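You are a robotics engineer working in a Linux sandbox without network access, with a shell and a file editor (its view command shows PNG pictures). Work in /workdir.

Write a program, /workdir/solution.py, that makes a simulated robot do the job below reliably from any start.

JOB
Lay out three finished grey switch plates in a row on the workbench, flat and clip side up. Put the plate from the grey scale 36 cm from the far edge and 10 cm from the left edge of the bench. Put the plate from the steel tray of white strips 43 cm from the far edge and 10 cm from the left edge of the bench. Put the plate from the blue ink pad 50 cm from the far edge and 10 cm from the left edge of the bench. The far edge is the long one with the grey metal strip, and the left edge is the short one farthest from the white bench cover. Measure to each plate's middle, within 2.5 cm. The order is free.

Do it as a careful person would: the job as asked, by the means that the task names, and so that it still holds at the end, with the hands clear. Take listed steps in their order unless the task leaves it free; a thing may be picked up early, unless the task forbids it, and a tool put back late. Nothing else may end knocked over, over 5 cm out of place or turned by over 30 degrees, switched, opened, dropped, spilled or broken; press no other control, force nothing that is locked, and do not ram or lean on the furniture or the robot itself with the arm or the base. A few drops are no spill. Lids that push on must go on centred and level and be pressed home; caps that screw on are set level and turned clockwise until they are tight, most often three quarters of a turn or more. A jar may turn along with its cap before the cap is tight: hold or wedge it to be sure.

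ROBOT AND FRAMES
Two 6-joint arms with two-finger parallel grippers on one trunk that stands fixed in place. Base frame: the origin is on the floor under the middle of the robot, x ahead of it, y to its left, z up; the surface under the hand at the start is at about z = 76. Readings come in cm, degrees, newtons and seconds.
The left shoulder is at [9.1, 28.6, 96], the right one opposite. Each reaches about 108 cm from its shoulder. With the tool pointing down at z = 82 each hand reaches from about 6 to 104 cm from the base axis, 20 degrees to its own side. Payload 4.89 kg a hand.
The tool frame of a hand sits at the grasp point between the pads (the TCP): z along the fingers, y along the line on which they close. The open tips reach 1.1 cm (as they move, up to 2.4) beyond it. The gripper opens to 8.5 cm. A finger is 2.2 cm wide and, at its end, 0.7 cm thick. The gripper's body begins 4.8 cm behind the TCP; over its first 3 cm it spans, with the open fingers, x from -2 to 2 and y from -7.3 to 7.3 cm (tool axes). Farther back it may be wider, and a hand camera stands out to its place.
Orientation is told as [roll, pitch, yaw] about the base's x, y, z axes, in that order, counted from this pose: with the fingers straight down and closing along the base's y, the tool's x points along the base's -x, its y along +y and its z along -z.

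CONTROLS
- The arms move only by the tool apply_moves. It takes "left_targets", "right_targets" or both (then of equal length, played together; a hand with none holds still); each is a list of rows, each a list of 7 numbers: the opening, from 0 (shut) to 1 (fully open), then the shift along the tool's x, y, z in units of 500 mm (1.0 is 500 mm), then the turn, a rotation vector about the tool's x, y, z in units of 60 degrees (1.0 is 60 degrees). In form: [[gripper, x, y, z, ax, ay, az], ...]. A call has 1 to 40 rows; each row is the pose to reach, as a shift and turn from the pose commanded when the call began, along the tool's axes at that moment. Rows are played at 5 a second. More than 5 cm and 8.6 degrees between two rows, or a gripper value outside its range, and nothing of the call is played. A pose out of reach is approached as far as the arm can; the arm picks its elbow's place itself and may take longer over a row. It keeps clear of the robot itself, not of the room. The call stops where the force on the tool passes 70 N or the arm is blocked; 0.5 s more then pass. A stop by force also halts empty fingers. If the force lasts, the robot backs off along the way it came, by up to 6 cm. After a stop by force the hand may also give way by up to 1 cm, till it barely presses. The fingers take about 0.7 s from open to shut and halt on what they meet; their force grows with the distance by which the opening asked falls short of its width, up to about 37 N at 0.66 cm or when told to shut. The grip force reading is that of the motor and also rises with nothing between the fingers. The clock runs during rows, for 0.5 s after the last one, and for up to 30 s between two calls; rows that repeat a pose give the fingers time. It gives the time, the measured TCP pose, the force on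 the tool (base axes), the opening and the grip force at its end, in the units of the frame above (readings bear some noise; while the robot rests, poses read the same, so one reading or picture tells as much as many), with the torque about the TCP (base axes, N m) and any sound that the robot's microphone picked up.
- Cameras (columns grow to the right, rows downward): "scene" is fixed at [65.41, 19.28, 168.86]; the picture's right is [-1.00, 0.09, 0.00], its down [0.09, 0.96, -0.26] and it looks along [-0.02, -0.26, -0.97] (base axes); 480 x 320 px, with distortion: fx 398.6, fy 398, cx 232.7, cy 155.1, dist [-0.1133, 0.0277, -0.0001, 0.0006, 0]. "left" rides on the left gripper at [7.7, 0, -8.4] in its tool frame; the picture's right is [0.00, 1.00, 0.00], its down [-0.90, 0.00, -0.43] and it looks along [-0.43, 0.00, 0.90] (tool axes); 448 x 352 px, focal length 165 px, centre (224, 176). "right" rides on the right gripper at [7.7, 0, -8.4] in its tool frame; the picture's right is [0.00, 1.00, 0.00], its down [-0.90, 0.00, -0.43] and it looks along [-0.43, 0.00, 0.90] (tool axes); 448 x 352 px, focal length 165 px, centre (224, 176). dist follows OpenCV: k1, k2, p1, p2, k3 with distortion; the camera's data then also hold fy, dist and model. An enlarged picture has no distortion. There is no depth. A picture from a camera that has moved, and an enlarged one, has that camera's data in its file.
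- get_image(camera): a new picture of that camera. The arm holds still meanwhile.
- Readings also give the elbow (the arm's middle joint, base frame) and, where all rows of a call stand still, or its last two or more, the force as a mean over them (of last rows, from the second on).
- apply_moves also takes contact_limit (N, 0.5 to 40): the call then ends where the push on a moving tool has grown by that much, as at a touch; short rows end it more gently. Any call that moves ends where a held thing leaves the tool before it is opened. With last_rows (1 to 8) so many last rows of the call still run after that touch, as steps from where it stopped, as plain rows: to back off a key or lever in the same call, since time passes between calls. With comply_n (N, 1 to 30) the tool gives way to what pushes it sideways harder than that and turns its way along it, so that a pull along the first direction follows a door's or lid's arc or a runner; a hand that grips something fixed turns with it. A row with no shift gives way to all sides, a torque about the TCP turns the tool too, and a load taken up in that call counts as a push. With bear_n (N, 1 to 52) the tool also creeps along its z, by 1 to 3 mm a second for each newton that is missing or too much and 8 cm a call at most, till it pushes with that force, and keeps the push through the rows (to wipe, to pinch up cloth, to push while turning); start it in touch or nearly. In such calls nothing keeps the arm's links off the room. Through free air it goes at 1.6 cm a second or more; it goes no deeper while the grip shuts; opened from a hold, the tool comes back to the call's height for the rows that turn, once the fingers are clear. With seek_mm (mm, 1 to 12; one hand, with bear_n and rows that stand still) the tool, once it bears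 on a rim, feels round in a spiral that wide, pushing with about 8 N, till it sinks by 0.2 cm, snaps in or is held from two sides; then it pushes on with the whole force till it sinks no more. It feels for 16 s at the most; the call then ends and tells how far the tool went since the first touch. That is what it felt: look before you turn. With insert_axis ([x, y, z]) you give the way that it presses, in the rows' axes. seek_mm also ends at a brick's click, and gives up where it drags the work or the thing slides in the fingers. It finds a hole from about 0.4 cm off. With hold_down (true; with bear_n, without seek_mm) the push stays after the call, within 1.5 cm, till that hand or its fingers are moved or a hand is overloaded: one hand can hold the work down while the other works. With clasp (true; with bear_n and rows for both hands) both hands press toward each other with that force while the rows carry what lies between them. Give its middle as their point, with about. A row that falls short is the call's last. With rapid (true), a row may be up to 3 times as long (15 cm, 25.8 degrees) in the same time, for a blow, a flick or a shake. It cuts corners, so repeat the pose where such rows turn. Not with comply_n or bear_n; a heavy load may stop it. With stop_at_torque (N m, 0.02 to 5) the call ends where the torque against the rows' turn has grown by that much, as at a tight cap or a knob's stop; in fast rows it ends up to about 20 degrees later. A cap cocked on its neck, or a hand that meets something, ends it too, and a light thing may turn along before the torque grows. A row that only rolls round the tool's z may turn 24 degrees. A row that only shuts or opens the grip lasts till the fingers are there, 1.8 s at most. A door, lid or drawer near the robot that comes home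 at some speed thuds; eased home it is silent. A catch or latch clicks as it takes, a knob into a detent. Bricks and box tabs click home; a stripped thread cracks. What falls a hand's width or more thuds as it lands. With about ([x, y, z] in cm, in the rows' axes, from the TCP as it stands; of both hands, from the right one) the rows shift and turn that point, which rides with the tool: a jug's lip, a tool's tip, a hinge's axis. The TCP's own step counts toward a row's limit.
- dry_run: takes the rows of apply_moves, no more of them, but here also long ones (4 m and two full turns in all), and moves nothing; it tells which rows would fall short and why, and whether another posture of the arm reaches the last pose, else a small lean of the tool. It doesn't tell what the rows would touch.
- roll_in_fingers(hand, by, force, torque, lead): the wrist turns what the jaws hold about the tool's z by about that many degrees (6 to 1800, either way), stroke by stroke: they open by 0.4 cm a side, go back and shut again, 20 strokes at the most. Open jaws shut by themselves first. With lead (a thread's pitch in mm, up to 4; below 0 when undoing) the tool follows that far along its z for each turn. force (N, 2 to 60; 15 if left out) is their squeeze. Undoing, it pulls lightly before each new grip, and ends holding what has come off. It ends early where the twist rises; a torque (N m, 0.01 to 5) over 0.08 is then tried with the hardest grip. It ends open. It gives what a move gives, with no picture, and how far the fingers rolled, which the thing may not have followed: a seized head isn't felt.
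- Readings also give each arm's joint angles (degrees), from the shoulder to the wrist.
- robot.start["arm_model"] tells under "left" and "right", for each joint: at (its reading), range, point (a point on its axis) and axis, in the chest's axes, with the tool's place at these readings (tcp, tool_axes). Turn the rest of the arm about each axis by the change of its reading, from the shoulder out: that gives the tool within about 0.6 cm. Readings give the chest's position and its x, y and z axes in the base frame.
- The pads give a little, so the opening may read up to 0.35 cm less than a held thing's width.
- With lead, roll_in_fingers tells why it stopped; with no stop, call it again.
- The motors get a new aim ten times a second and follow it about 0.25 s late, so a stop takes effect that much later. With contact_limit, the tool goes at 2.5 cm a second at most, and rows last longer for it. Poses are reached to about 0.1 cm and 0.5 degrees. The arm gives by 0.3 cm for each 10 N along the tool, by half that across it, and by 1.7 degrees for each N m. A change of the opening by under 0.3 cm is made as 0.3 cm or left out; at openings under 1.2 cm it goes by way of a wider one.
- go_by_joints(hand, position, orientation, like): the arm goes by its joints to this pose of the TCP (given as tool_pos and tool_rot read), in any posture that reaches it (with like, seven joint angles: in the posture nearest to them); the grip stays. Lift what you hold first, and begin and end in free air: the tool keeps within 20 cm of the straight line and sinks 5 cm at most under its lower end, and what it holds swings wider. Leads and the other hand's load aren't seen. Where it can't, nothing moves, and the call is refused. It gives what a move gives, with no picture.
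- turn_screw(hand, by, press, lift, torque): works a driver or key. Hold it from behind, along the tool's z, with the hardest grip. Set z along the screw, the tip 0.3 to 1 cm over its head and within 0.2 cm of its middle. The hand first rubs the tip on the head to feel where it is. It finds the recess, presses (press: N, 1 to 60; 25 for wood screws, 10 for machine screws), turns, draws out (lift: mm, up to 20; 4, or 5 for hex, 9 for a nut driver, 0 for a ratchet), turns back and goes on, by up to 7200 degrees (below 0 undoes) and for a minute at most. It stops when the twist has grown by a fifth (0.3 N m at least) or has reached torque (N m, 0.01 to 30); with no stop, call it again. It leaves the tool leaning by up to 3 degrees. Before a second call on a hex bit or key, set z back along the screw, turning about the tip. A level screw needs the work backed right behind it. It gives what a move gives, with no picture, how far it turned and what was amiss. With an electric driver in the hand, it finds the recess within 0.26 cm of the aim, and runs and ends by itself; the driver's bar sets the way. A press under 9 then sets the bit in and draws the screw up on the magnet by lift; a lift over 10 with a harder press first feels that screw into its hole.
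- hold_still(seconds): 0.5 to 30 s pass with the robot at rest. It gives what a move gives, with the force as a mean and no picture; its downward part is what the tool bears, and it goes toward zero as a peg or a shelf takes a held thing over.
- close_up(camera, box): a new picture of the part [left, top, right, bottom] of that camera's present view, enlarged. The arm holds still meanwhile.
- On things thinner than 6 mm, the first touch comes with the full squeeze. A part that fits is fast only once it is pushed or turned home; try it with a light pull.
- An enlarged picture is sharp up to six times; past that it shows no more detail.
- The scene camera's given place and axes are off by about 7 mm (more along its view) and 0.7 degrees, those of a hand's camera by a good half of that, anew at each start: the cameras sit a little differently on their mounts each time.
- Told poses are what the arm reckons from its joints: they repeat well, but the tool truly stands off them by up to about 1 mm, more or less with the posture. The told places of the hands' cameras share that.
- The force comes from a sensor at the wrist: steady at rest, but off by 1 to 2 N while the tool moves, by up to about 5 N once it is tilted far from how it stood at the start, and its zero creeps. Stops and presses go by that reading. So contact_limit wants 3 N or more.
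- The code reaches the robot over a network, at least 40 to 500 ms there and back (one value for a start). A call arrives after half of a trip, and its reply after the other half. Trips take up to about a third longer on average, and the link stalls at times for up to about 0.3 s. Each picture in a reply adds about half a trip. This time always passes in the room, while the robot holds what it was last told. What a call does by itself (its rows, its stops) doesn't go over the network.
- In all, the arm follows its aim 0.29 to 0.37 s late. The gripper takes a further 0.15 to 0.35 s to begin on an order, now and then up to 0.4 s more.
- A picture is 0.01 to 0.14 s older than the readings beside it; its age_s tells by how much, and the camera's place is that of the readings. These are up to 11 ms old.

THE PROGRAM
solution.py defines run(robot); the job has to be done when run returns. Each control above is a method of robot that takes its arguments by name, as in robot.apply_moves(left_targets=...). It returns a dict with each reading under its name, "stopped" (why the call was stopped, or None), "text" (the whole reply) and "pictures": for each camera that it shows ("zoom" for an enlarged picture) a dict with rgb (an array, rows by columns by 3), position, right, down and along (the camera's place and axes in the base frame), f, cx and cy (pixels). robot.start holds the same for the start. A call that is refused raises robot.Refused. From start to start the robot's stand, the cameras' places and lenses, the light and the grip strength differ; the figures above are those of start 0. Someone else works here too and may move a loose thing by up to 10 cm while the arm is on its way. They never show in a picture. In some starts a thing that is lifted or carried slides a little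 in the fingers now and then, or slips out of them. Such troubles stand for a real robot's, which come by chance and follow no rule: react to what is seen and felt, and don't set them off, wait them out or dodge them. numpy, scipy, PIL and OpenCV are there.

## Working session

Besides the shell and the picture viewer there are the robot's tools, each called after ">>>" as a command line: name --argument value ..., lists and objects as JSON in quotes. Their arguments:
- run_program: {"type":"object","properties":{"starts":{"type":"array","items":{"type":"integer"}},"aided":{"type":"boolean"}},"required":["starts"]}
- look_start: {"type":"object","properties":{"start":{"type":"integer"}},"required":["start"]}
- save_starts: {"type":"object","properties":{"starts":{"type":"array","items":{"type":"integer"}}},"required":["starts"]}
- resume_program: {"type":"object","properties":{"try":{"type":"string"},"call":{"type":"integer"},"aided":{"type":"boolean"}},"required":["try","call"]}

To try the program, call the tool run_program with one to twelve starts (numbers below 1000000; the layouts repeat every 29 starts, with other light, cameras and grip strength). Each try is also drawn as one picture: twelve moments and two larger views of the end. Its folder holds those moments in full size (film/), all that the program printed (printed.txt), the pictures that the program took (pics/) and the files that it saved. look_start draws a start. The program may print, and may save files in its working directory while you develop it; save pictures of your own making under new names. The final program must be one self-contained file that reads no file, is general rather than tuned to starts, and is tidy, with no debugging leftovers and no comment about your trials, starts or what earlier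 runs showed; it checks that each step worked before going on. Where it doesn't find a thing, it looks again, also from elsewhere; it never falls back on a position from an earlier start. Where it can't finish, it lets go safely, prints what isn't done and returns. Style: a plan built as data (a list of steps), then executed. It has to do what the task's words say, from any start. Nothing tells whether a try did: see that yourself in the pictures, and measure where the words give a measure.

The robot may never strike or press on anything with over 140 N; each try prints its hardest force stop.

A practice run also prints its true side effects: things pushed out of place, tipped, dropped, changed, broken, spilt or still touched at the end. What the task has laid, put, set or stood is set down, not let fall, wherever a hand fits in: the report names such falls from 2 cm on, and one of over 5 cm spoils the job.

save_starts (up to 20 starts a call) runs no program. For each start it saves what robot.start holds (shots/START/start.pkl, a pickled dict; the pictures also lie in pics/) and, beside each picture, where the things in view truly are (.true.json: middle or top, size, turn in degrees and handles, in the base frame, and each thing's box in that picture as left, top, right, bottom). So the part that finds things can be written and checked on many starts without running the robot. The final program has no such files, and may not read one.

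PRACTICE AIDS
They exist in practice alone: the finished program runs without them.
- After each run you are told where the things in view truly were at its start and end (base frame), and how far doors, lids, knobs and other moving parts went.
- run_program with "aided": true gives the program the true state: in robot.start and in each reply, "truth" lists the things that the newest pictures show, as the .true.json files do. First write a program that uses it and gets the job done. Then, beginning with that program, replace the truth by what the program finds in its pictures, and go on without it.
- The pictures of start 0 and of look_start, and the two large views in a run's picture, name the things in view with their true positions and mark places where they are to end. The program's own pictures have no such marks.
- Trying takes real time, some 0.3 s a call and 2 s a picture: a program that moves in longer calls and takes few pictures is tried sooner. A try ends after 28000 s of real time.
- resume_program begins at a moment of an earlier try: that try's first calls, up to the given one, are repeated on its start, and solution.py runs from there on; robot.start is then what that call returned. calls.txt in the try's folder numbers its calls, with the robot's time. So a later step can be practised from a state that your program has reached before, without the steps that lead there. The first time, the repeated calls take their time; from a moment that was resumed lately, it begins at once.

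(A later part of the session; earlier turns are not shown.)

View /workdir/dev/a.png

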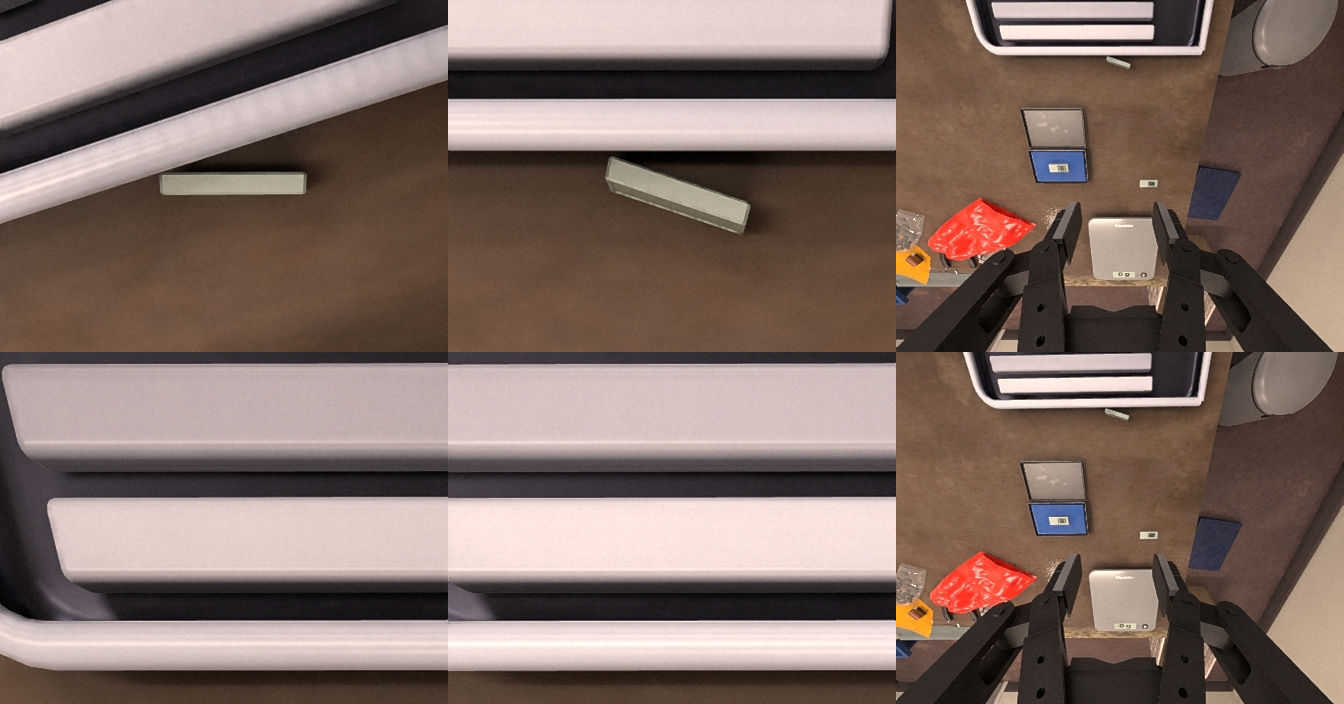

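```bash
cd /workdir && cat -n dev/clean.py | sed -n 1,380p
```

```text
     1	"""Lay the three switch plates in a row on the workbench, flat and clip side up.
     2	
     3	The scene camera tells the plates apart by what they lie on. The left hand's camera, once it is
     4	calibrated on a plate, measures the bench's edges and each plate. The left hand carries the plates
     5	one by one, low over the bench, sets them down by feel and looks at the result.
     6	
     7	Lengths are in cm and angles in degrees, in the robot's base frame unless noted.
     8	"""
     9	from contextlib import suppress
    10	from dataclasses import dataclass, replace
    11	
    12	import cv2
    13	import numpy as np
    14	from scipy import ndimage
    15	from scipy.spatial.transform import Rotation
    16	
    17	# Where each plate is to lie: its distance from the bench's far edge and from its left edge.
    18	PLACES = {"scale": (36, 10), "tray": (43, 10), "ink pad": (50, 10)}
    19	
    20	UP = np.array([0.0, 0.0, 1.0])
    21	BENCH_Z = 76.0
    22	LENGTH, WIDTH, THICKNESS = 3.7, 1.7, 0.5
    23	# A plate's clip side as nested rectangles: from, to (along the plate), half width, brightness.
    24	CLIP_SIDE = [
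    25	    (-0.16, 1.76, 0.71, 0.85),
    26	    (-0.11, 1.37, 0.49, 0.33),
    27	    (-0.06, 0.32, 0.44, 0.78),
    28	    (0.95, 1.33, 0.44, 0.72),
    29	    (0.54, 0.73, 0.10, 1.00),
    30	]
    31	# How far a plate may be from a sighting by the hand's camera, and from a rough place.
    32	FINE, ROUGH = 1.3, 4.0
    33	
    34	# The area in front of the robot that is searched, and the spots of it that the hand looks at.
    35	AREA_CENTRE, AREA_RADIUS = np.array([68.0, 0.0, BENCH_Z + 2]), 45
    36	AREA_SPOTS = [(-23, 10), (0, 10), (23, 10), (23, -12), (0, -12), (-23, -12)]
    37	PARKED = {"left": (55, 45, 105), "right": (45, -50, 105)}
    38	
    39	# Where the looked-at point is in the tool's frame: under the camera, under the fingers, far off.
    40	TOP_VIEW, SLANT_VIEW, FAR_VIEW = np.array([(7.7, 0, 6), (0, 0, 6), (5, 0, 22)])
    41	# Leaning the fingers away from the robot lengthens its reach.
    42	LEANS = (0, -8, -16, -24, -32, -40)
    43	# Yaw and lean of the views that calibrate the hand's camera.
    44	CALIBRATION_VIEWS = ((0, 0), (-50, 0), (0, 25), (50, 0), (0, -20))
    45	# Grips in the order tried: what the fingers span, and how far off the pads' middle the plate is.
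    46	GRIPS = ((LENGTH, 0.0), (LENGTH, 0.7), (LENGTH, -0.7), (WIDTH, 0.0),
    47	         (LENGTH, 1.1), (LENGTH, -1.1), (WIDTH, 1.1), (WIDTH, -1.1))
    48	# Leans at pick-up and at set-down that turn a plate on by one side.
    49	ROLLS = {"back": (-30, 55), "edge": (-15, 35)}
    50	
    51	FULL_GAP, SQUEEZE = 8.5, 0.9
    52	LOOSE = 1.5     # the gap of open fingers, as a multiple of what they span
    53	CARRY_Z = BENCH_Z + 6.0
    54	ATTEMPTS = 18
    55	
    56	
    57	class Setback(Exception):
    58	    """A step did not have the result that it should."""
    59	
    60	
    61	@dataclass
    62	class Plate:
    63	    """Middle of a plate's upper face, heading of its length, the side that is up, and doubt."""
    64	    top: np.ndarray
    65	    heading: float = 90.0
    66	    side: str = "clip"
    67	    doubt: float = FINE
    68	
    69	    @property
    70	    def height(self):
    71	        return WIDTH if self.side == "edge" else THICKNESS
    72	
    73	
    74	# ---------------------------------------------------------------- geometry
    75	
    76	def direction(degrees):
    77	    return np.array([np.cos(np.radians(degrees)), np.sin(np.radians(degrees)), 0.0])
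    78	
    79	
    80	def fold(degrees):
    81	    """The same line's angle between -90 and 90 degrees."""
    82	    return (degrees + 90.0) % 180.0 - 90.0
    83	
    84	
    85	def apart(a, b):
    86	    return float(np.hypot(a[0] - b[0], a[1] - b[1]))
    87	
    88	
    89	def at_height(point, z):
    90	    return np.array([point[0], point[1], z])
    91	
    92	
    93	def attitude(yaw=0.0, lean=0.0, roll=0.0):
    94	    """The tool's axes as columns; with no turn the fingers point down and close along y."""
    95	    turn = Rotation.from_euler("xyz", [roll, lean, yaw], degrees=True)
    96	    return turn.as_matrix() @ np.diag([-1.0, 1.0, -1.0])
    97	
    98	
    99	def tip_length(gap):
   100	    """How far the fingertips reach beyond the TCP."""
   101	    return np.interp(gap, [1.7, 2.5, 3.6, 4.25, 5.1, 5.9, 6.85, 8.5],
   102	                     [2.46, 2.44, 2.33, 2.26, 2.11, 1.96, 1.72, 1.1])
   103	
   104	
   105	def tip_depth(axes, gap):
   106	    """How far the lowest corner of the fingertips lies under the TCP."""
   107	    return -axes[2, 2] * tip_length(gap) + 1.1 * abs(axes[2, 0])
   108	
   109	
   110	def level_grid(centre, heading, half_along, half_across, step):
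   111	    along, across = (step * np.arange(-round(half / step), round(half / step) + 1)
   112	                     for half in (half_along, half_across))
   113	    return (centre + along[:, None, None] * direction(heading)
   114	            + across[None, :, None] * direction(heading + 90))
   115	
   116	
   117	# ---------------------------------------------------------------- pictures
   118	
   119	def project(pic, points):
   120	    rel = np.asarray(points, float) - pic["position"]
   121	    depth = np.maximum(rel @ pic["along"], 1e-3)
   122	    x, y = rel @ pic["right"] / depth, rel @ pic["down"] / depth
   123	    if pic.get("dist") is not None:
   124	        k1, k2, p1, p2, k3 = pic["dist"]
   125	        r = np.minimum(x * x + y * y, 1.5)
   126	        gain = 1 + k1 * r + k2 * r ** 2 + k3 * r ** 3
   127	        x, y = (x * gain + 2 * p1 * x * y + p2 * (r + 2 * x * x),
   128	                y * gain + 2 * p2 * x * y + p1 * (r + 2 * y * y))
   129	    return pic["cx"] + pic["f"] * x, pic["cy"] + pic.get("fy", pic["f"]) * y
   130	
   131	
   132	def pixels_per_cm(pic, point):
   133	    return pic["f"] / max((point - pic["position"]) @ pic["along"], 1.0)
   134	
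   135	
   136	def along_ray(pic, point, z):
   137	    """Where the camera's ray through a point meets the height z."""
   138	    ray = point - pic["position"]
   139	    return pic["position"] + ray * (z - pic["position"][2]) / ray[2]
   140	
   141	
   142	def box_round(pic, point):
   143	    """The part of a picture to enlarge for a plate at a point."""
   144	    size = np.array(pic["rgb"].shape[1::-1])
   145	    half = size / 2 * np.clip(11 * pixels_per_cm(pic, point) / size[0], 1 / 6, 1)
   146	    middle = np.clip(project(pic, point), half, size - half)
   147	    return [round(edge) for edge in (*(middle - half), *(middle + half))]
   148	
   149	
   150	def sample(pic, grid, blur):
   151	    """Colours at a grid of points, blurred by so many cm, and which of them are in view."""
   152	    sigma = blur * min(pixels_per_cm(pic, grid.mean((0, 1))), 60)
   153	    rgb = cv2.GaussianBlur(pic["rgb"].astype(np.float32), (0, 0), sigma)
   154	    u, v = (np.clip(c, -9, 9999).astype(np.float32) for c in project(pic, grid))
   155	    in_view = (u >= 0) & (u <= rgb.shape[1] - 1) & (v >= 0) & (v <= rgb.shape[0] - 1)
   156	    if pic["camera"] != "scene":
   157	        x, y = (u - pic["cx"]) / pic["f"], (v - pic["cy"]) / pic["f"]
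   158	        in_view &= (y < 0.08) | ((abs(x) < 0.18) & (y < 0.5))      # not behind the gripper
   159	    return cv2.remap(rgb, u, v, cv2.INTER_LINEAR, borderMode=cv2.BORDER_REPLICATE), in_view
   160	
   161	
   162	def tints(rgb):
   163	    """Green and yellow tint of each pixel; shade hardly changes them."""
   164	    r, g, b = np.moveaxis(np.log(rgb + 25.0), -1, 0)
   165	    return g - 0.6 * r - 0.4 * b - 0.3 * np.maximum(b - r - 0.3, 0), g - b
   166	
   167	
   168	def find_blobs(pic, centre, radius):
   169	    """Plate-sized patches that are greener than all four sides round them, strongest first."""
   170	    step = 0.2
   171	    grid = level_grid(centre, 0, radius + 2, radius + 2, step)
   172	    rgb, in_view = sample(pic, grid, step / 2)
   173	    green = tints(rgb)[0]
   174	    window = level_grid(np.zeros(3), 0, 3.4, 3.4, step)
   175	    headings = np.arange(0.0, 180.0, 15.0)
   176	    scores = []
   177	    for heading in headings:
   178	        u, v = window @ direction(heading), window @ direction(heading + 90)
   179	        areas = [(abs(u) < 1.7) & (abs(v) < 0.7)]
   180	        for sign in (-1, 1):
   181	            areas.append((abs(u - 2.7 * sign) < 0.5) & (abs(v) < 1.0))
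   182	            areas.append((abs(v - 1.7 * sign) < 0.5) & (abs(u) < 1.7))
   183	        means = [cv2.filter2D(green, -1, (area / area.sum()).astype(np.float32)) for area in areas]
   184	        scores.append(means[0] - np.max(means[1:], 0))
   185	    best, heading = np.max(scores, 0), headings[np.argmax(scores, 0)]
   186	    peaks = (in_view & (best > 0.012) & (best == ndimage.maximum_filter(best, round(2.5 / step)))
   187	             & (np.linalg.norm(grid - centre, axis=-1) < radius))
   188	    return [Plate(grid[peaks][k], heading[peaks][k]) for k in np.argsort(-best[peaks])]
   189	
   190	
   191	def support_of(pic, plate):
   192	    """What a plate lies on, told from its surroundings: blue, even grey or striped white."""
   193	    grid = level_grid(plate.top, plate.heading, 5, 5, 0.2)
   194	    rgb = sample(pic, grid, 0.1)[0]
   195	    u, v = (abs((grid - plate.top) @ direction(plate.heading + turn)) for turn in (0, 90))
   196	    beside = ((u > 2.4) | (v > 1.4)) & (u < 3.6) & (v < 2.4)
   197	    ring = abs(np.hypot(u, v) - 3.8) < 1.2
   198	    logs = np.log(rgb + 25.0)
   199	    red, green, blue = np.median(logs[beside], 0)
   200	    if blue - red > 0.35 and blue - green > 0.2:
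   201	        return "ink pad"
   202	    grey = logs.mean(2)
   203	    texture = abs(grey - cv2.GaussianBlur(grey, (0, 0), 4))[ring]
   204	    if abs(blue - red) < 0.36 and np.median(rgb[ring]) > 70:
   205	        if np.percentile(texture, 90) < 0.04:
   206	            return "scale"
   207	        if np.median(texture) > 0.1:
   208	            return "tray"
   209	    return None
   210	
   211	
   212	def match_clip_side(pic, guess, turns, reach):
   213	    """The plate near a guess whose brightness steps fit those of the clip side best, and how
   214	    well its whole face correlates with the clip side there."""
   215	    step, blur = 0.05, 0.12
   216	    half = np.array([LENGTH, WIDTH]) / 2 - 0.15
   217	    u, v, _ = np.moveaxis(level_grid(np.zeros(3), 0, *half, step), -1, 0)
   218	    drawn = np.ones(u.shape, np.float32)
   219	    for start, end, half_width, brightness in CLIP_SIDE:
   220	        cover = (np.clip(np.minimum(u - start, end - u) / step + 0.5, 0, 1)
   221	                 * np.clip((half_width - abs(v)) / step + 0.5, 0, 1))
   222	        drawn += cover * (brightness - drawn)
   223	    drawn = ndimage.gaussian_filter(drawn, np.hypot(blur, 1 / pixels_per_cm(pic, guess.top)) / step)
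   224	    matches = []
   225	    for heading in guess.heading + np.add.outer([0, 180], turns).ravel():
   226	        grey = sample(pic, level_grid(guess.top, heading, *(half + reach), step), blur)[0].mean(2)
   227	        fit = cv2.matchTemplate(np.diff(grey, axis=0), np.diff(drawn, axis=0), cv2.TM_CCOEFF_NORMED)
   228	        matches.append((fit, grey, heading))
   229	    fit, grey, heading = max(matches, key=lambda match: match[0].max())
   230	    along, across = step * (np.unravel_index(fit.argmax(), fit.shape) - np.array(fit.shape) // 2)
   231	    top = guess.top + along * direction(heading) + across * direction(heading + 90)
   232	    return Plate(top, heading), cv2.matchTemplate(grey, drawn, cv2.TM_CCOEFF_NORMED).max()
   233	
   234	
   235	def square_up(pic, plate):
   236	    """The plate, with the heading along which its long sides look sharpest."""
   237	    def sharpness(heading):
   238	        rgb = sample(pic, level_grid(plate.top, heading, 1.6, 1.1, 0.04), 0.04)[0]
   239	        return (np.diff(rgb.mean(0), axis=0) ** 2).sum()
   240	    return replace(plate, heading=max(plate.heading + np.arange(-8, 9), key=sharpness))
   241	
   242	
   243	def range_by_length(pic, plate):
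   244	    """The plate, with its distance from the camera corrected by how long it looks."""
   245	    step, reach, overshoot = 0.02, 0.44, []
   246	    for heading in (plate.heading, plate.heading + 180):
   247	        end = plate.top + LENGTH / 2 * direction(heading)
   248	        foot = along_ray(pic, end - plate.height * UP, end[2])
   249	        end += max((foot - end) @ direction(heading), 0) * direction(heading)
   250	        across = 0.1 if plate.side == "edge" else 0.45
   251	        rgb = sample(pic, level_grid(end, heading, reach, across, step), step)[0].mean(1)
   252	        green = tints(rgb)[0]
   253	        to_first_edge = np.cumsum(green < green[:8].mean() - 0.02) <= 10
   254	        logs = np.log(rgb[to_first_edge] + 25.0)
   255	        chroma = logs - logs.mean(1, keepdims=True)
   256	        contrast = chroma @ (chroma[:8].mean(0) - chroma[-4:].mean(0))
   257	        slope = np.maximum(-ndimage.gaussian_filter1d(contrast, 2, order=1), 1e-6)
   258	        overshoot.append(np.average(step * np.arange(len(slope)) - reach, weights=slope ** 3))
   259	    middle = plate.top + (overshoot[0] - overshoot[1]) / 2 * direction(plate.heading)
   260	    ray = (middle - pic["position"]) * LENGTH / (LENGTH + sum(overshoot))
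   261	    return replace(plate, top=pic["position"] + ray)
   262	
   263	
   264	def match_outline(pic, guess):
   265	    """A plate that shows no clip, told by the size of its outline: on its back or on edge."""
   266	    step = 0.05
   267	    grid = level_grid(guess.top, 0, 3.6, 3.6, step)
   268	    green = tints(sample(pic, grid, 0.06)[0])[0]
   269	    offset = np.linalg.norm(grid - guess.top, axis=-1)
   270	    level = (np.percentile(green[offset < 1.6], 85) + np.percentile(green[offset > 2.6], 85)) / 2
   271	    labels, count = ndimage.label(ndimage.binary_opening(green > level, iterations=2))
   272	    votes = np.bincount(labels[offset < 1.0], minlength=count + 1)[1:]
   273	    if not votes.any():
   274	        return None
   275	    points = grid[labels == votes.argmax() + 1][:, :2]
   276	    middle, sides, heading = cv2.minAreaRect(points.astype(np.float32))
   277	    width, length = sorted(np.add(sides, step))
   278	    filled = len(points) * step ** 2 / (length * width)
   279	    if not (3.2 < length < 5.0 and 0.4 < width < 2.4 and filled > 0.8):
   280	        return None
   281	    plate = Plate(at_height(middle, guess.top[2]), heading + 90 * (sides[1] > sides[0]),
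   282	                  "back" if width > 0.41 * length else "edge")
   283	    half = plate.height / 2 * UP
   284	    outline = plate.top
   285	    for _ in range(2):
   286	        centre = along_ray(pic, outline, plate.top[2] - half[2])
   287	        plate = range_by_length(pic, replace(plate, top=centre + half))
   288	        outline = plate.top - half
   289	    return plate
   290	
   291	
   292	def has_plate_tint(pic, plate):
   293	    """Whether a plate's face is grey, and greener than all four sides round it."""
   294	    green = tints(sample(pic, level_grid(plate.top, plate.heading, 2.6, 1.6, 0.1), 0.08)[0])[0]
   295	    inside = np.percentile(green[10:-10, 14:-14], 70)
   296	    sides = green[:3, 9:-9], green[-3:, 9:-9], green[10:-10, :3], green[10:-10, -3:]
   297	    return inside > max(-0.04, *(side.mean() + 0.018 for side in sides))
   298	
   299	
   300	def roughness(pic, plate):
   301	    """How much fine pattern a flat plate's face shows; the back is smooth."""
   302	    rgb = sample(pic, level_grid(plate.top, plate.heading, 1.5, 0.55, 0.05), 0.05)[0]
   303	    grey = np.log(rgb.mean(2) + 25.0)
   304	    return (grey - cv2.GaussianBlur(grey, (0, 0), 4)).std()
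   305	
   306	
   307	def measure_plate(pic, guess):
   308	    """The plate at a guess in an enlarged picture, or None if that is no plate."""
   309	    plate, _ = match_clip_side(pic, guess, np.arange(-18, 19, 6), 0.7)
   310	    plate, likeness = match_clip_side(pic, range_by_length(pic, plate), np.arange(-4, 5, 2), 0.2)
   311	    if likeness > 0.8:
   312	        plate = range_by_length(pic, square_up(pic, plate))
   313	    else:
   314	        plate = match_outline(pic, guess)
   315	        if plate and plate.side == "back" and roughness(pic, plate) > 0.05:
   316	            plate.side = "clip"     # a glint on the clip hides its usual pattern
   317	    return plate if plate and has_plate_tint(pic, plate) else None
   318	
   319	
   320	def find_edge(pic, inner, outward):
   321	    """The bench's edge beyond a point on the bench, as the straight line where the wood's tint
   322	    ends: a point on it and its outward heading, or None."""
   323	    step, half_depth, half_length = 0.2, 22.0, 20.0
   324	    kernel = np.r_[np.ones(4), 0, -np.ones(4)] / 4
   325	    best, edge = 0.12, None
   326	    for heading in outward + np.arange(-15, 15.1, 0.5):
   327	        middle = inner + half_depth * direction(heading)
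   328	        grid = level_grid(middle, heading, half_depth, half_length, step)[:, ::2]
   329	        rgb, in_view = sample(pic, grid, step / 2)
   330	        green, yellow = tints(rgb)
   331	        drop = np.clip(ndimage.correlate1d(4 * green + yellow, kernel, axis=0), -0.3, 0.5)
   332	        usable = ndimage.minimum_filter1d(in_view, len(kernel), axis=0)
   333	        score = (drop * usable).sum(1) / np.maximum(usable.sum(1), 0.6 * usable.shape[1])
   334	        if score.max() > best:
   335	            best, edge = score.max(), (grid[score.argmax()].mean(0), heading)
   336	    return edge
   337	
   338	
   339	# ---------------------------------------------------------------- arms
   340	
   341	class Hand:
   342	    """One arm, moved in straight lines to poses in the base frame."""
   343	
   344	    def __init__(self, robot, side):
   345	        self.robot, self.side = robot, side
   346	        self.reply = robot.start
   347	        self.gap = FULL_GAP
   348	
   349	    @property
   350	    def position(self):
   351	        return np.array(self.reply[f"{self.side}_tool_pos"], float)
   352	
   353	    @property
   354	    def axes(self):
   355	        return attitude(*self.reply[f"{self.side}_tool_rot"][::-1])
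   356	
   357	    @property
   358	    def opening(self):
   359	        return self.reply[f"{self.side}_opening"]
   360	
   361	    @property
   362	    def holding(self):
   363	        return self.opening > self.gap + 0.4
   364	
   365	    def rows_to(self, position, axes, step):
   366	        """Rows that lead to a pose and rest there, as the arguments of a call."""
   367	        shift = self.axes.T @ (position - self.position)
   368	        turn = Rotation.from_matrix(self.axes.T @ axes).as_rotvec(degrees=True)
   369	        count = int(np.clip(max(np.linalg.norm(shift) / step, np.linalg.norm(turn) / 8), 0, 38)) + 1
   370	        whole = np.r_[shift / 50, turn / 60]
   371	        rows = [[self.gap / FULL_GAP, *(whole * min(k / count, 1)).tolist()]
   372	                for k in range(1, count + 2)]
   373	        return {f"{self.side}_targets": rows}
   374	
   375	    def reaches(self, position, axes):
   376	        """Whether the arm gets to a pose, with a little reach to spare."""
   377	        rows = self.rows_to(position + [1.0, 0, 0], axes, 20.0)
   378	        return "fall short" not in self.robot.dry_run(**rows)["text"]
   379	
   380	    def move(self, position, axes=None, step=4.0):
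```

```bash
cd /workdir && cat -n dev/clean.py | sed -n 380,760p; cat dev/mk.py; ls dev runs
```

```text
   380	    def move(self, position, axes=None, step=4.0):
   381	        rows = self.rows_to(position, self.axes if axes is None else axes, step)
   382	        self.reply = self.robot.apply_moves(**rows)
   383	        if self.reply["stopped"] or np.linalg.norm(self.position - position) > 1.5:
   384	            raise Setback(self.reply["stopped"] or "the hand fell short")
   385	
   386	    def set_gap(self, gap):
   387	        self.gap = float(gap)
   388	        row = [self.gap / FULL_GAP, 0, 0, 0, 0, 0, 0]
   389	        self.reply = self.robot.apply_moves(**{f"{self.side}_targets": [row]})
   390	
   391	    def park(self):
   392	        self.move(np.array(PARKED[self.side], float), attitude())
   393	
   394	    def view(self, point, stand_off, yaws=(0.0,)):
   395	        """Bring a point before the camera, as upright as the reach allows; False if it can't."""
   396	        point = at_height(point, max(point[2], BENCH_Z + THICKNESS))
   397	        for axes in (attitude(yaw, lean) for yaw in yaws for lean in LEANS):
   398	            if self.reaches(point - axes @ stand_off, axes):
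   399	                self.move(point - axes @ stand_off, axes)
   400	                return True
   401	        return False
   402	
   403	    def feel_down(self, surface):
   404	        """Sink to a light touch and give the height of the fingertips there. A touch well above
   405	        the expected surface counts only if it repeats."""
   406	        axes, was_holding = self.axes, self.holding
   407	        depth = tip_depth(axes, self.opening)
   408	        target = at_height(self.position, BENCH_Z + depth - 1.0)
   409	        for _ in range(3):
   410	            before = self.position[2]
   411	            self.reply = self.robot.apply_moves(**self.rows_to(target, axes, 0.25), contact_limit=3)
   412	            if (self.position[2] - depth < surface + 0.4 or before - self.position[2] < 0.15
   413	                    or self.holding != was_holding):
   414	                break
   415	        return self.position[2] - depth
   416	
   417	    def let_go(self):
   418	        """Set down what is held, open, and rise clear of it."""
   419	        if self.holding:
   420	            self.feel_down(BENCH_Z)
   421	        self.set_gap(LOOSE * np.clip(self.opening, WIDTH, LENGTH))
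   422	        self.move(self.position + 4 * UP)
   423	        self.gap = LOOSE * LENGTH
   424	
   425	
   426	# ---------------------------------------------------------------- the job
   427	
   428	class Job:
   429	    """What is known about the bench and the plates, and the steps of the plan."""
   430	
   431	    def __init__(self, robot):
   432	        self.robot = robot
   433	        self.hand, self.idle_hand = Hand(robot, "left"), Hand(robot, "right")
   434	        self.camera_error = np.zeros(3)     # of the hand's camera, in the tool's frame
   435	        self.plates = {}                    # each plate as last known
   436	        self.goals = {}
   437	        self.goal_heading = None
   438	
   439	    # Looking
   440	
   441	    def picture(self, camera="left", box=None):
   442	        if box is None:
   443	            pic = self.robot.get_image(camera=camera)["pictures"][camera]
   444	        else:
   445	            pic = self.robot.close_up(camera=camera, box=box)["pictures"]["zoom"]
   446	        error = 0 if camera == "scene" else self.hand.axes @ self.camera_error
   447	        return dict(pic, camera=camera, position=pic["position"] + error)
   448	
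   449	    def examine(self, pic, blob):
   450	        """The plate that a close-up shows at a blob of a picture just taken, or None."""
   451	        plate = measure_plate(self.picture(pic["camera"], box_round(pic, blob.top)), blob)
   452	        if plate and pic["camera"] == "scene":
   453	            return replace(plate, top=along_ray(pic, plate.top, blob.top[2]), doubt=ROUGH)
   454	        return plate if plate and -2 < plate.top[2] - BENCH_Z < 6 else None
   455	
   456	    def sight(self, name, pic, centre, radius):
   457	        """The plate in a round part of a picture that is none of the other plates, or None."""
   458	        others = [plate for key, plate in self.plates.items() if key != name]
   459	        without_clip = None
   460	        for blob in find_blobs(pic, centre, radius)[:6]:
   461	            plate = self.examine(pic, blob)
   462	            if plate and all(apart(plate.top, other.top) > max(plate.doubt, other.doubt)
   463	                             for other in others):
   464	                if plate.side == "clip":
   465	                    return plate
   466	                without_clip = without_clip or plate
   467	        return without_clip
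   468	
   469	    def overviews(self):
   470	        """Pictures of the whole area: with the arms out of the way, then from the hand."""
   471	        self.idle_hand.park()
   472	        self.hand.park()
   473	        yield self.picture("scene"), AREA_CENTRE, AREA_RADIUS
   474	        for x, y in AREA_SPOTS:
   475	            spot = AREA_CENTRE + [x, y, 0]
   476	            if self.hand.view(spot, FAR_VIEW):
   477	                yield self.picture(), spot, 18
   478	
   479	    def guesses(self, name):
   480	        """Where a plate may be, from looks ever farther from where it was last known."""
   481	        last = self.plates[name]
   482	        if last.doubt <= FINE:
   483	            yield last
   484	        for x, y in ((0, 0), (-8, 0), (8, 0), (0, 10), (0, -10)):
   485	            if self.hand.view(last.top + [x, y, 0], FAR_VIEW):
   486	                yield self.sight(name, self.picture(), last.top, 15)
   487	        for overview in self.overviews():
   488	            yield self.sight(name, *overview)
   489	
   490	    def confirm(self, name, guess, stand_off):
   491	        """The plate at a guess, measured from close by till a look bears out the one before."""
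   492	        for _ in range(4):
   493	            if not (guess and self.hand.view(guess.top, stand_off, (fold(guess.heading - 90), 0))):
   494	                break
   495	            plate = self.sight(name, self.picture(), guess.top, 5)
   496	            if (plate and np.linalg.norm(plate.top - guess.top) < 0.8
   497	                    and abs(fold(plate.heading - guess.heading)) < 8):
   498	                return plate
   499	            guess = plate
   500	        return None
   501	
   502	    def locate(self, name, stand_offs=(TOP_VIEW, SLANT_VIEW)):
   503	        if name not in self.plates:
   504	            raise Setback("the plate was never seen")
   505	        for guess in self.guesses(name):
   506	            for stand_off in stand_offs:
   507	                plate = self.confirm(name, guess, stand_off)
   508	                if plate:
   509	                    self.plates[name] = plate
   510	                    return plate
   511	        raise Setback("the plate is nowhere to be seen")
   512	
   513	    def name_plates(self, pic, centre, radius):
   514	        """Note the plates that a picture shows on their supports; True once all are known."""
   515	        for blob in find_blobs(pic, centre, radius):
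   516	            name = support_of(pic, blob)
   517	            plate = name and name not in self.plates and self.examine(pic, blob)
   518	            if plate and plate.side == "clip":
   519	                self.plates[name] = replace(plate, doubt=ROUGH)
   520	        return len(self.plates) == len(PLACES)
   521	
   522	    def measure_edge(self, outward):
   523	        """The bench's edge beyond the plates, once two views agree: a point and its heading."""
   524	        tops, way = np.array([plate.top for plate in self.plates.values()]), direction(outward)
   525	        inner = at_height(tops.mean(0) + way * np.max((tops - tops.mean(0)) @ way), BENCH_Z)
   526	        earlier = []
   527	        for beyond in (10, 5, 15, 0, 20, 30):
   528	            edge = (self.hand.view(inner + beyond * way, FAR_VIEW)
   529	                    and find_edge(self.picture(), inner, outward))
   530	            if not edge:
   531	                continue
   532	            for point, heading in earlier:
   533	                if abs((point - edge[0]) @ way) < 0.8 and abs(heading - edge[1]) < 2.5:
   534	                    return (point + edge[0]) / 2, (heading + edge[1]) / 2
   535	            earlier.append(edge)
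   536	        raise Setback("an edge of the bench can't be made out")
   537	
   538	    def in_place(self, name, plate):
   539	        return (plate.side == "clip" and apart(plate.top, self.goals[name]) < 1.0
   540	                and plate.top[2] - THICKNESS - BENCH_Z < 0.8
   541	                and abs(fold(plate.heading - self.goal_heading)) < 15)
   542	
   543	    def seen_at_goal(self, name, pic):
   544	        """Whether a picture from well above shows a plate at its goal, clip side up."""
   545	        top = self.goals[name] + THICKNESS * UP
   546	        plate = self.sight(name, pic, top, 3)
   547	        return plate and plate.side == "clip" and apart(along_ray(pic, plate.top, top[2]), top) < 1.5
   548	
   549	    # Handling
   550	
   551	    def pick_up(self, plate, span, shift, leans):
   552	        """Grip a plate just over what it lies on and lift it. Gives the hand's yaw and lean and
   553	        the plate's middle in the tool's frame."""
   554	        hand, yaw = self.hand, fold(plate.heading - 90 * (span == LENGTH))
   555	        for lean in leans:
   556	            axes = attitude(yaw, lean)
   557	            pads = np.array([shift - lean / 90, 0, tip_length(span)])
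   558	            above = at_height(plate.top - axes @ pads, plate.top[2] + 5)
   559	            if hand.reaches(above, axes):
   560	                break
   561	        else:
   562	            raise Setback("the plate is out of reach")
   563	        hand.gap = LOOSE * span
   564	        hand.move(above, axes)
   565	        surface = max(plate.top[2] - plate.height, BENCH_Z)
   566	        touch = hand.feel_down(surface)
   567	        if touch > surface + plate.height + 0.4:
   568	            raise Setback("something is under the fingers")
   569	        lengthening = tip_depth(axes, span) - tip_depth(axes, hand.opening)
   570	        hand.move(at_height(above, hand.position[2] + lengthening + 0.08), axes)
   571	        hand.set_gap(span - SQUEEZE)
   572	        if not -0.4 < hand.opening - span < 0.2:
   573	            raise Setback("the fingers missed the plate")
   574	        middle = hand.axes.T @ (plate.top - plate.height / 2 * UP - hand.position) * [1, 0, 1]
   575	        if shift:
   576	            # Draw it clear of any rim that it reaches under; the bench has room for more.
   577	            above -= np.sign(shift) * (1.2 if touch < BENCH_Z + 0.3 else 0.55) * axes[:, 0]
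   578	            hand.move(at_height(above, hand.position[2]), axes)
   579	        hand.move(at_height(above, max(CARRY_Z, hand.position[2] + 1.5)), axes, step=1.5)
   580	        return yaw, lean, middle
   581	
   582	    def carry(self, middle, target, axes):
   583	        """Bring the held plate's middle over a target, at the height that it has."""
   584	        if self.hand.holding:
   585	            self.hand.move(at_height(target - axes @ middle, self.hand.position[2]), axes, step=2.5)
   586	        if not self.hand.holding:
   587	            raise Setback("the plate slipped")
   588	
   589	    def turning_place(self, name):
   590	        """The free goal nearest to the robot, where the hand can lean over the most."""
   591	        others = [plate.top for key, plate in self.plates.items() if key != name]
   592	        free = [goal for goal in self.goals.values() if all(apart(goal, top) > 5 for top in others)]
   593	        return min(free, key=np.linalg.norm, default=self.goals[name])
   594	
   595	    def transfer(self, name, plate, misses):
   596	        """Move a plate to its goal or, if its clip side is not up, turn it on by one side.
   597	        After a miss the plate is gripped in another way. True if it was lifted."""
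   598	        grips = [grip for grip in GRIPS if plate.side != "edge" or grip[0] == LENGTH]
   599	        target, leans, roll, lifted = self.goals[name], LEANS, 0, False
   600	        if plate.side != "clip":
   601	            target = self.turning_place(name)
   602	            if not misses:
   603	                first, last = ROLLS[plate.side]
   604	                leans, roll = (first,), last - first
   605	        try:
   606	            yaw, lean, middle = self.pick_up(plate, *grips[misses % len(grips)], leans)
   607	            lifted = True
   608	            yaw += fold(self.goal_heading - plate.heading)
   609	            self.carry(middle, target, attitude(yaw, lean + roll))
   610	            self.plates[name] = Plate(target + THICKNESS * UP, self.goal_heading)
   611	        except Setback as setback:
   612	            print(f"Trying again with the plate from the {name}: {setback}")
   613	            self.plates[name] = Plate(at_height(self.hand.position, BENCH_Z + 1.3), doubt=ROUGH)
   614	        self.hand.let_go()
   615	        return lifted
   616	
   617	    # Steps of the plan
   618	
   619	    def identify_plates(self):
   620	        if not (self.name_plates(self.picture("scene"), AREA_CENTRE, AREA_RADIUS)
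   621	                or any(self.name_plates(*overview) for overview in self.overviews())
   622	                or self.plates):
   623	            raise Setback("no plate is to be seen")
   624	        self.idle_hand.park()
   625	        self.hand.gap = LOOSE * LENGTH
   626	
   627	    def calibrate_camera(self):
   628	        """Solve for the camera's offset on its mount from views all round one plate."""
   629	        central_first = sorted(self.plates, key=lambda key: apart(self.plates[key].top, AREA_CENTRE))
   630	        for name in 2 * central_first:
   631	            plate, equations, sightings = self.locate(name, [SLANT_VIEW]), [], []
   632	            for yaw, lean in CALIBRATION_VIEWS:
   633	                axes = attitude(fold(plate.heading - 90) + yaw, lean)
   634	                if not self.hand.reaches(plate.top - axes @ SLANT_VIEW, axes):
   635	                    continue
   636	                self.hand.move(plate.top - axes @ SLANT_VIEW, axes)
   637	                pic = self.picture()
   638	                seen = self.sight(name, pic, plate.top, 4)
   639	                if seen:
   640	                    equations.append(np.hstack([np.eye(3), -self.hand.axes]))
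   641	                    sightings.append(along_ray(pic, seen.top, plate.top[2]) if yaw else seen.top)
   642	            if len(sightings) >= len(CALIBRATION_VIEWS) - 1:
   643	                equations, sightings = np.vstack(equations), np.hstack(sightings)
   644	                solved = np.linalg.lstsq(equations, sightings, rcond=None)[0]
   645	                if abs(equations @ solved - sightings).max() < 0.3:
   646	                    self.plates[name], self.camera_error = replace(plate, top=solved[:3]), solved[3:]
   647	                    return
   648	        raise Setback("the views of a plate don't agree")
   649	
   650	    def mark_out_row(self):
   651	        for _ in range(2):
   652	            (on_left, left_heading), (on_far, far_heading) = map(self.measure_edge, (90, 0))
   653	            if abs(left_heading - far_heading - 90) < 4:
   654	                break
   655	        else:
   656	            raise Setback("the bench's edges don't look square")
   657	        self.goal_heading = (left_heading + far_heading + 90) / 2
   658	        far, left = direction(self.goal_heading - 90), direction(self.goal_heading)
   659	        for name, (from_far, from_left) in PLACES.items():
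   660	            self.goals[name] = ((on_far @ far - from_far) * far
   661	                                + (on_left @ left - from_left) * left + BENCH_Z * UP)
   662	
   663	    def lay(self, name):
   664	        misses = 0
   665	        for _ in range(ATTEMPTS):
   666	            plate = self.locate(name)
   667	            if self.in_place(name, plate):
   668	                return
   669	            misses = 0 if self.transfer(name, plate, misses) else misses + 1
   670	        raise Setback("it would not come to lie in its place")
   671	
   672	    def check_row(self):
   673	        """Look at the row from well above, and lay again what is not in its place."""
   674	        for rounds_left in (2, 1, 0):
   675	            self.hand.view(np.mean(list(self.goals.values()), 0), FAR_VIEW)
   676	            pic = self.picture()
   677	            amiss = [name for name in PLACES if not self.seen_at_goal(name, pic)]
   678	            if not amiss:
   679	                return
   680	            for name in amiss if rounds_left else []:
   681	                with suppress(Setback):
   682	                    self.lay(name)
   683	        raise Setback("not in its place: the plate from the " + " and the ".join(amiss))
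   684	
   685	
   686	# Each step: what it does, the method with its arguments, and whether the rest depends on it.
   687	PLAN = [
   688	    ("find the plates", Job.identify_plates, (), True),
   689	    ("calibrate the hand's camera", Job.calibrate_camera, (), False),
   690	    ("measure out the row", Job.mark_out_row, (), True),
   691	    *((f"lay the plate from the {name}", Job.lay, (name,), False) for name in PLACES),
   692	    ("check the row", Job.check_row, (), False),
   693	]
   694	
   695	
   696	def run(robot):
   697	    job = Job(robot)
   698	    for number, (what, action, arguments, vital) in enumerate(PLAN):
   699	        try:
   700	            action(job, *arguments)
   701	        except (Setback, robot.Refused) as trouble:
   702	            print(f"Not done: {what} ({trouble})")
   703	            try:
   704	                job.hand.let_go()
   705	            except (Setback, robot.Refused) as further:
   706	                print(f"The hand could not draw back ({further})")
   707	            if vital:
   708	                print("Not done either: " + ", ".join(step[0] for step in PLAN[number + 1:]))
   709	                return
"""Build a development variant: clean source + a tail that logs."""
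import sys
src=open('/workdir/dev/clean.py').read()
tail=''.join(open(f'/workdir/dev/{n}.py').read() for n in sys.argv[1:])
open('/workdir/solution.py','w').write(src+tail)
dev:
a.png
att.py
b.png
clean.py
clean_v1.py
collect2.py
common.py
drops.py
exp.py
fliptest.py
fp.pkl
fp2.pkl
head.py
mk.py
moved.py
near.py
rows.pkl
rp.py
survey.py
t_all.py
t_cal.py
t_fit.py
t_fp.py
t_fp2.py
t_fp3.py
t_head.py
t_r.py
t_rng.py
t_rng2.py
t_scene.py
t_x.py
trace.py
vision.py

runs:
003_start0
004_start0
004_start1
004_start2
004_start3
005_start2
006_start11
006_start13
006_start14
006_start15
006_start17
006_start4
006_start5
006_start6
006_start7
006_start8
007_start16
007_start9
008_start0
008_start2
009_start10
009_start12
009_start18
009_start19
009_start20
009_start5
009_start8
009_start9
010_start0
010_start1
010_start2
011_start0
011_start1
011_start2
011_start3
011_start4
011_start6
012_start0
012_start1
012_start3
012_start4
012_start6
013_start0
013_start10
013_start11
013_start7
013_start8
013_start9
014_start0
015_start10
016_start21
016_start22
016_start23
016_start24
016_start25
016_start26
```

```bash
cd /workdir && cat dev/trace.py; echo ------; cat dev/drops.py; echo -----; cat dev/moved.py; echo ----; cat dev/att.py; echo ----; cat dev/near.py; echo; cat dev/rp.py
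```

```text
import pickle as _pk
_N=[]
def _f(x):
    if isinstance(x,Plate): return f"P({np.round(x.top,2).tolist()},{x.heading:.0f},{x.side})"
    if isinstance(x,np.ndarray): return str(np.round(x,2).tolist()) if x.ndim==1 else 'M'
    if isinstance(x,dict): return x.get('camera','{}')
    if isinstance(x,(tuple,list)): return '('+','.join(map(_f,x))+')'
    if isinstance(x,float): return f'{x:.2f}'
    return str(x)
def _wrap(cls,n):
    fn=getattr(cls,n)
    def w(self,*a,**k):
        try: r=fn(self,*a,**k)
        except Exception as e:
            _N.append(f"{n}{_f(a)} !! {e}"); raise
        h=self if isinstance(self,Hand) else self.hand
        _N.append(f"{h.reply['time_s']} {n}{_f(a)} -> {_f(r)} @{_f(h.position)} {h.reply[h.side+'_tool_rot']} o={h.opening} F={h.reply[h.side+'_ft_force']} {(h.reply['stopped'] or '')[:50]}"); return r
    setattr(cls,n,w)
for _n in ('move','set_gap','feel_down'): _wrap(Hand,_n)
for _n in ('examine','locate','measure_edge','pick_up','transfer'): _wrap(Job,_n)
_init=Job.__init__; _J=[]
def _i(self,robot): _init(self,robot); _J.append(self)
Job.__init__=_i
_run=run
def run(robot):
    try: _run(robot)
    finally:
        j=_J[0]; print('cal',_f(j.camera_error),'goals',_f(list(j.goals.values())),j.goal_heading)
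        open('notes.txt','w').write('\n'.join(_N))
------


_carry=Job.carry; _transfer=Job.transfer; _S={}
def _t(self,name,plate,misses):
    _S['name']=name; _S['top']=plate.top.copy(); return _transfer(self,name,plate,misses)
def _c(self,middle,target,axes):
    name=_S['name']
    if name in _S or not self.hand.holding: return _carry(self,middle,target,axes)
    _S[name]=1
    rng=_S.setdefault('rng',np.random.default_rng(int(abs(self.robot.start['left_tool_pos'][0])*100)+SEED))
    d={'scale':[rng.uniform(-10.4,-8.9),2.5,0],'tray':[rng.uniform(8.4,11.3),3.7,0],'ink pad':[-2.5,rng.uniform(4.5,6.5),0]}[name]
    h=self.hand; ax=Rotation.from_euler('z',rng.choice([0,0,0,10,-10]),degrees=True).as_matrix()@h.axes
    h.move(at_height(_S['top']+d-ax@middle,h.position[2]),ax,step=2.5)
    h.set_gap(5.5); print('DROP',name,np.round(d,1))
    raise Setback('forced')
Job.carry=_c; Job.transfer=_t
SEED=1
-----


_lay=Job.lay; _R=np.random.default_rng(5); _done=set()
def _l(self,name):
    if name not in _done:
        _done.add(name)
        rng=np.random.default_rng(int(abs(self.robot.start['left_tool_pos'][1])*100)+len(name))
        d=10*direction(rng.uniform(0,360)); print('MOVED',name,d.round(1))
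        self.plates[name]=replace(self.plates[name],top=self.plates[name].top+d)
    return _lay(self,name)
Job.lay=_l
----
import sys,re
run,name=sys.argv[1],sys.argv[2]
L=open(f'/workdir/runs/{run}/notes.txt').read().split('\n')
cur=None;out=[];buf=''
for l in L:
    m=re.search(r'locate\((.*?)[,)].*-> (P\(.*?\)) @',l)
    if m: cur=m[1]; buf=l.split()[0]+' '+m[2]
    if cur!=name: continue
    m=re.search(r'feel_down\((.*?)\) -> (\S+) @(\[.*?\]) (\[.*?\])',l)
    if m: buf+=f' | touch {m[2]} @{m[3]} rot{m[4]}'
    m=re.search(r'set_gap\((.*?)\).* o=(\S+)',l)
    if m: buf+=f' | gap {m[1]}>{m[2]}'
    m=re.search(r'pick_up\(P\(.*?\),(.*?),(.*?),.*?(->|!! (.*))',l)
    if m: buf+=f' | [{m[1]},{m[2]}] {(m[4] or "LIFT")[:15]}'
    if 'transfer(' in l: out.append(buf)
print('\n'.join(out[:int(sys.argv[3]) if len(sys.argv)>3 else 99]))
----
import glob,json,numpy as np
from PIL import Image
def near(run,pos,kind,tol=1.5):
    out=[]
    for f in sorted(glob.glob(f'/workdir/runs/{run}/pics/*_{kind}.json')):
        p=json.load(open(f))['position']
        if np.linalg.norm(np.array(p)-pos)<tol: out.append(f[:-4]+'png')
    return out
def sheet(sel,n=3,s=1):
    w,h=int(448*s),int(352*s)
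    im=Image.new('RGB',(w*n,h*((len(sel)+n-1)//n)))
    for i,f in enumerate(sel): im.paste(Image.open(f).resize((w,h)),((i%n)*w,(i//n)*h))
    im.save('/workdir/dev/a.png'); print([f.split('/')[-1] for f in sel])

import json, numpy as np, glob
from PIL import Image
def pic(path,camera='left'):
    j=json.load(open(path[:-4]+'.json'))
    p={k:(np.array(v) if isinstance(v,list) else v) for k,v in j.items()}
    p['rgb']=np.array(Image.open(path).convert('RGB')); p['camera']=camera
    return p
def centre(p,z):
    h,w=p['rgb'].shape[:2]
    ray=p['along']+p['right']*(w/2-p['cx'])/p['f']+p['down']*(h/2-p['cy'])/p['f']
    return p['position']+ray*(z-p['position'][2])/ray[2]
```

```bash
cd /workdir && cat runs/016_start21/printed.txt | tail -30; python3 dev/att.py runs/016_start21 tray 2>&1 | head -50
```

```text
DROP scale [-9.3  2.5  0. ]
Trying again with the plate from the scale: forced
DROP tray [11.   3.7  0. ]
Trying again with the plate from the tray: forced
Trying again with the plate from the tray: something is under the fingers
Not done: lay the plate from the tray (the plate is nowhere to be seen)
DROP ink pad [-2.5  6.2  0. ]
Trying again with the plate from the ink pad: forced
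MOVED tray [-5.7 -8.2  0. ]
Trying again with the plate from the tray: something is under the fingers
Not done: check the row (not in its place: the plate from the tray)
cal [0.14, 0.26, 0.25] goals ([73.92, 15.07, 76.0],[66.92, 15.05, 76.0],[59.92, 15.04, 76.0]) 90.125
Traceback (most recent call last):
  File "/workdir/dev/att.py", line 3, in <module>
    L=open(f'/workdir/runs/{run}/notes.txt').read().split('\n')
      ~~~~^^^^^^^^^^^^^^^^^^^^^^^^^^^^^^^^^^
FileNotFoundError: [Errno 2] No such file or directory: '/workdir/runs/runs/016_start21/notes.txt'
```

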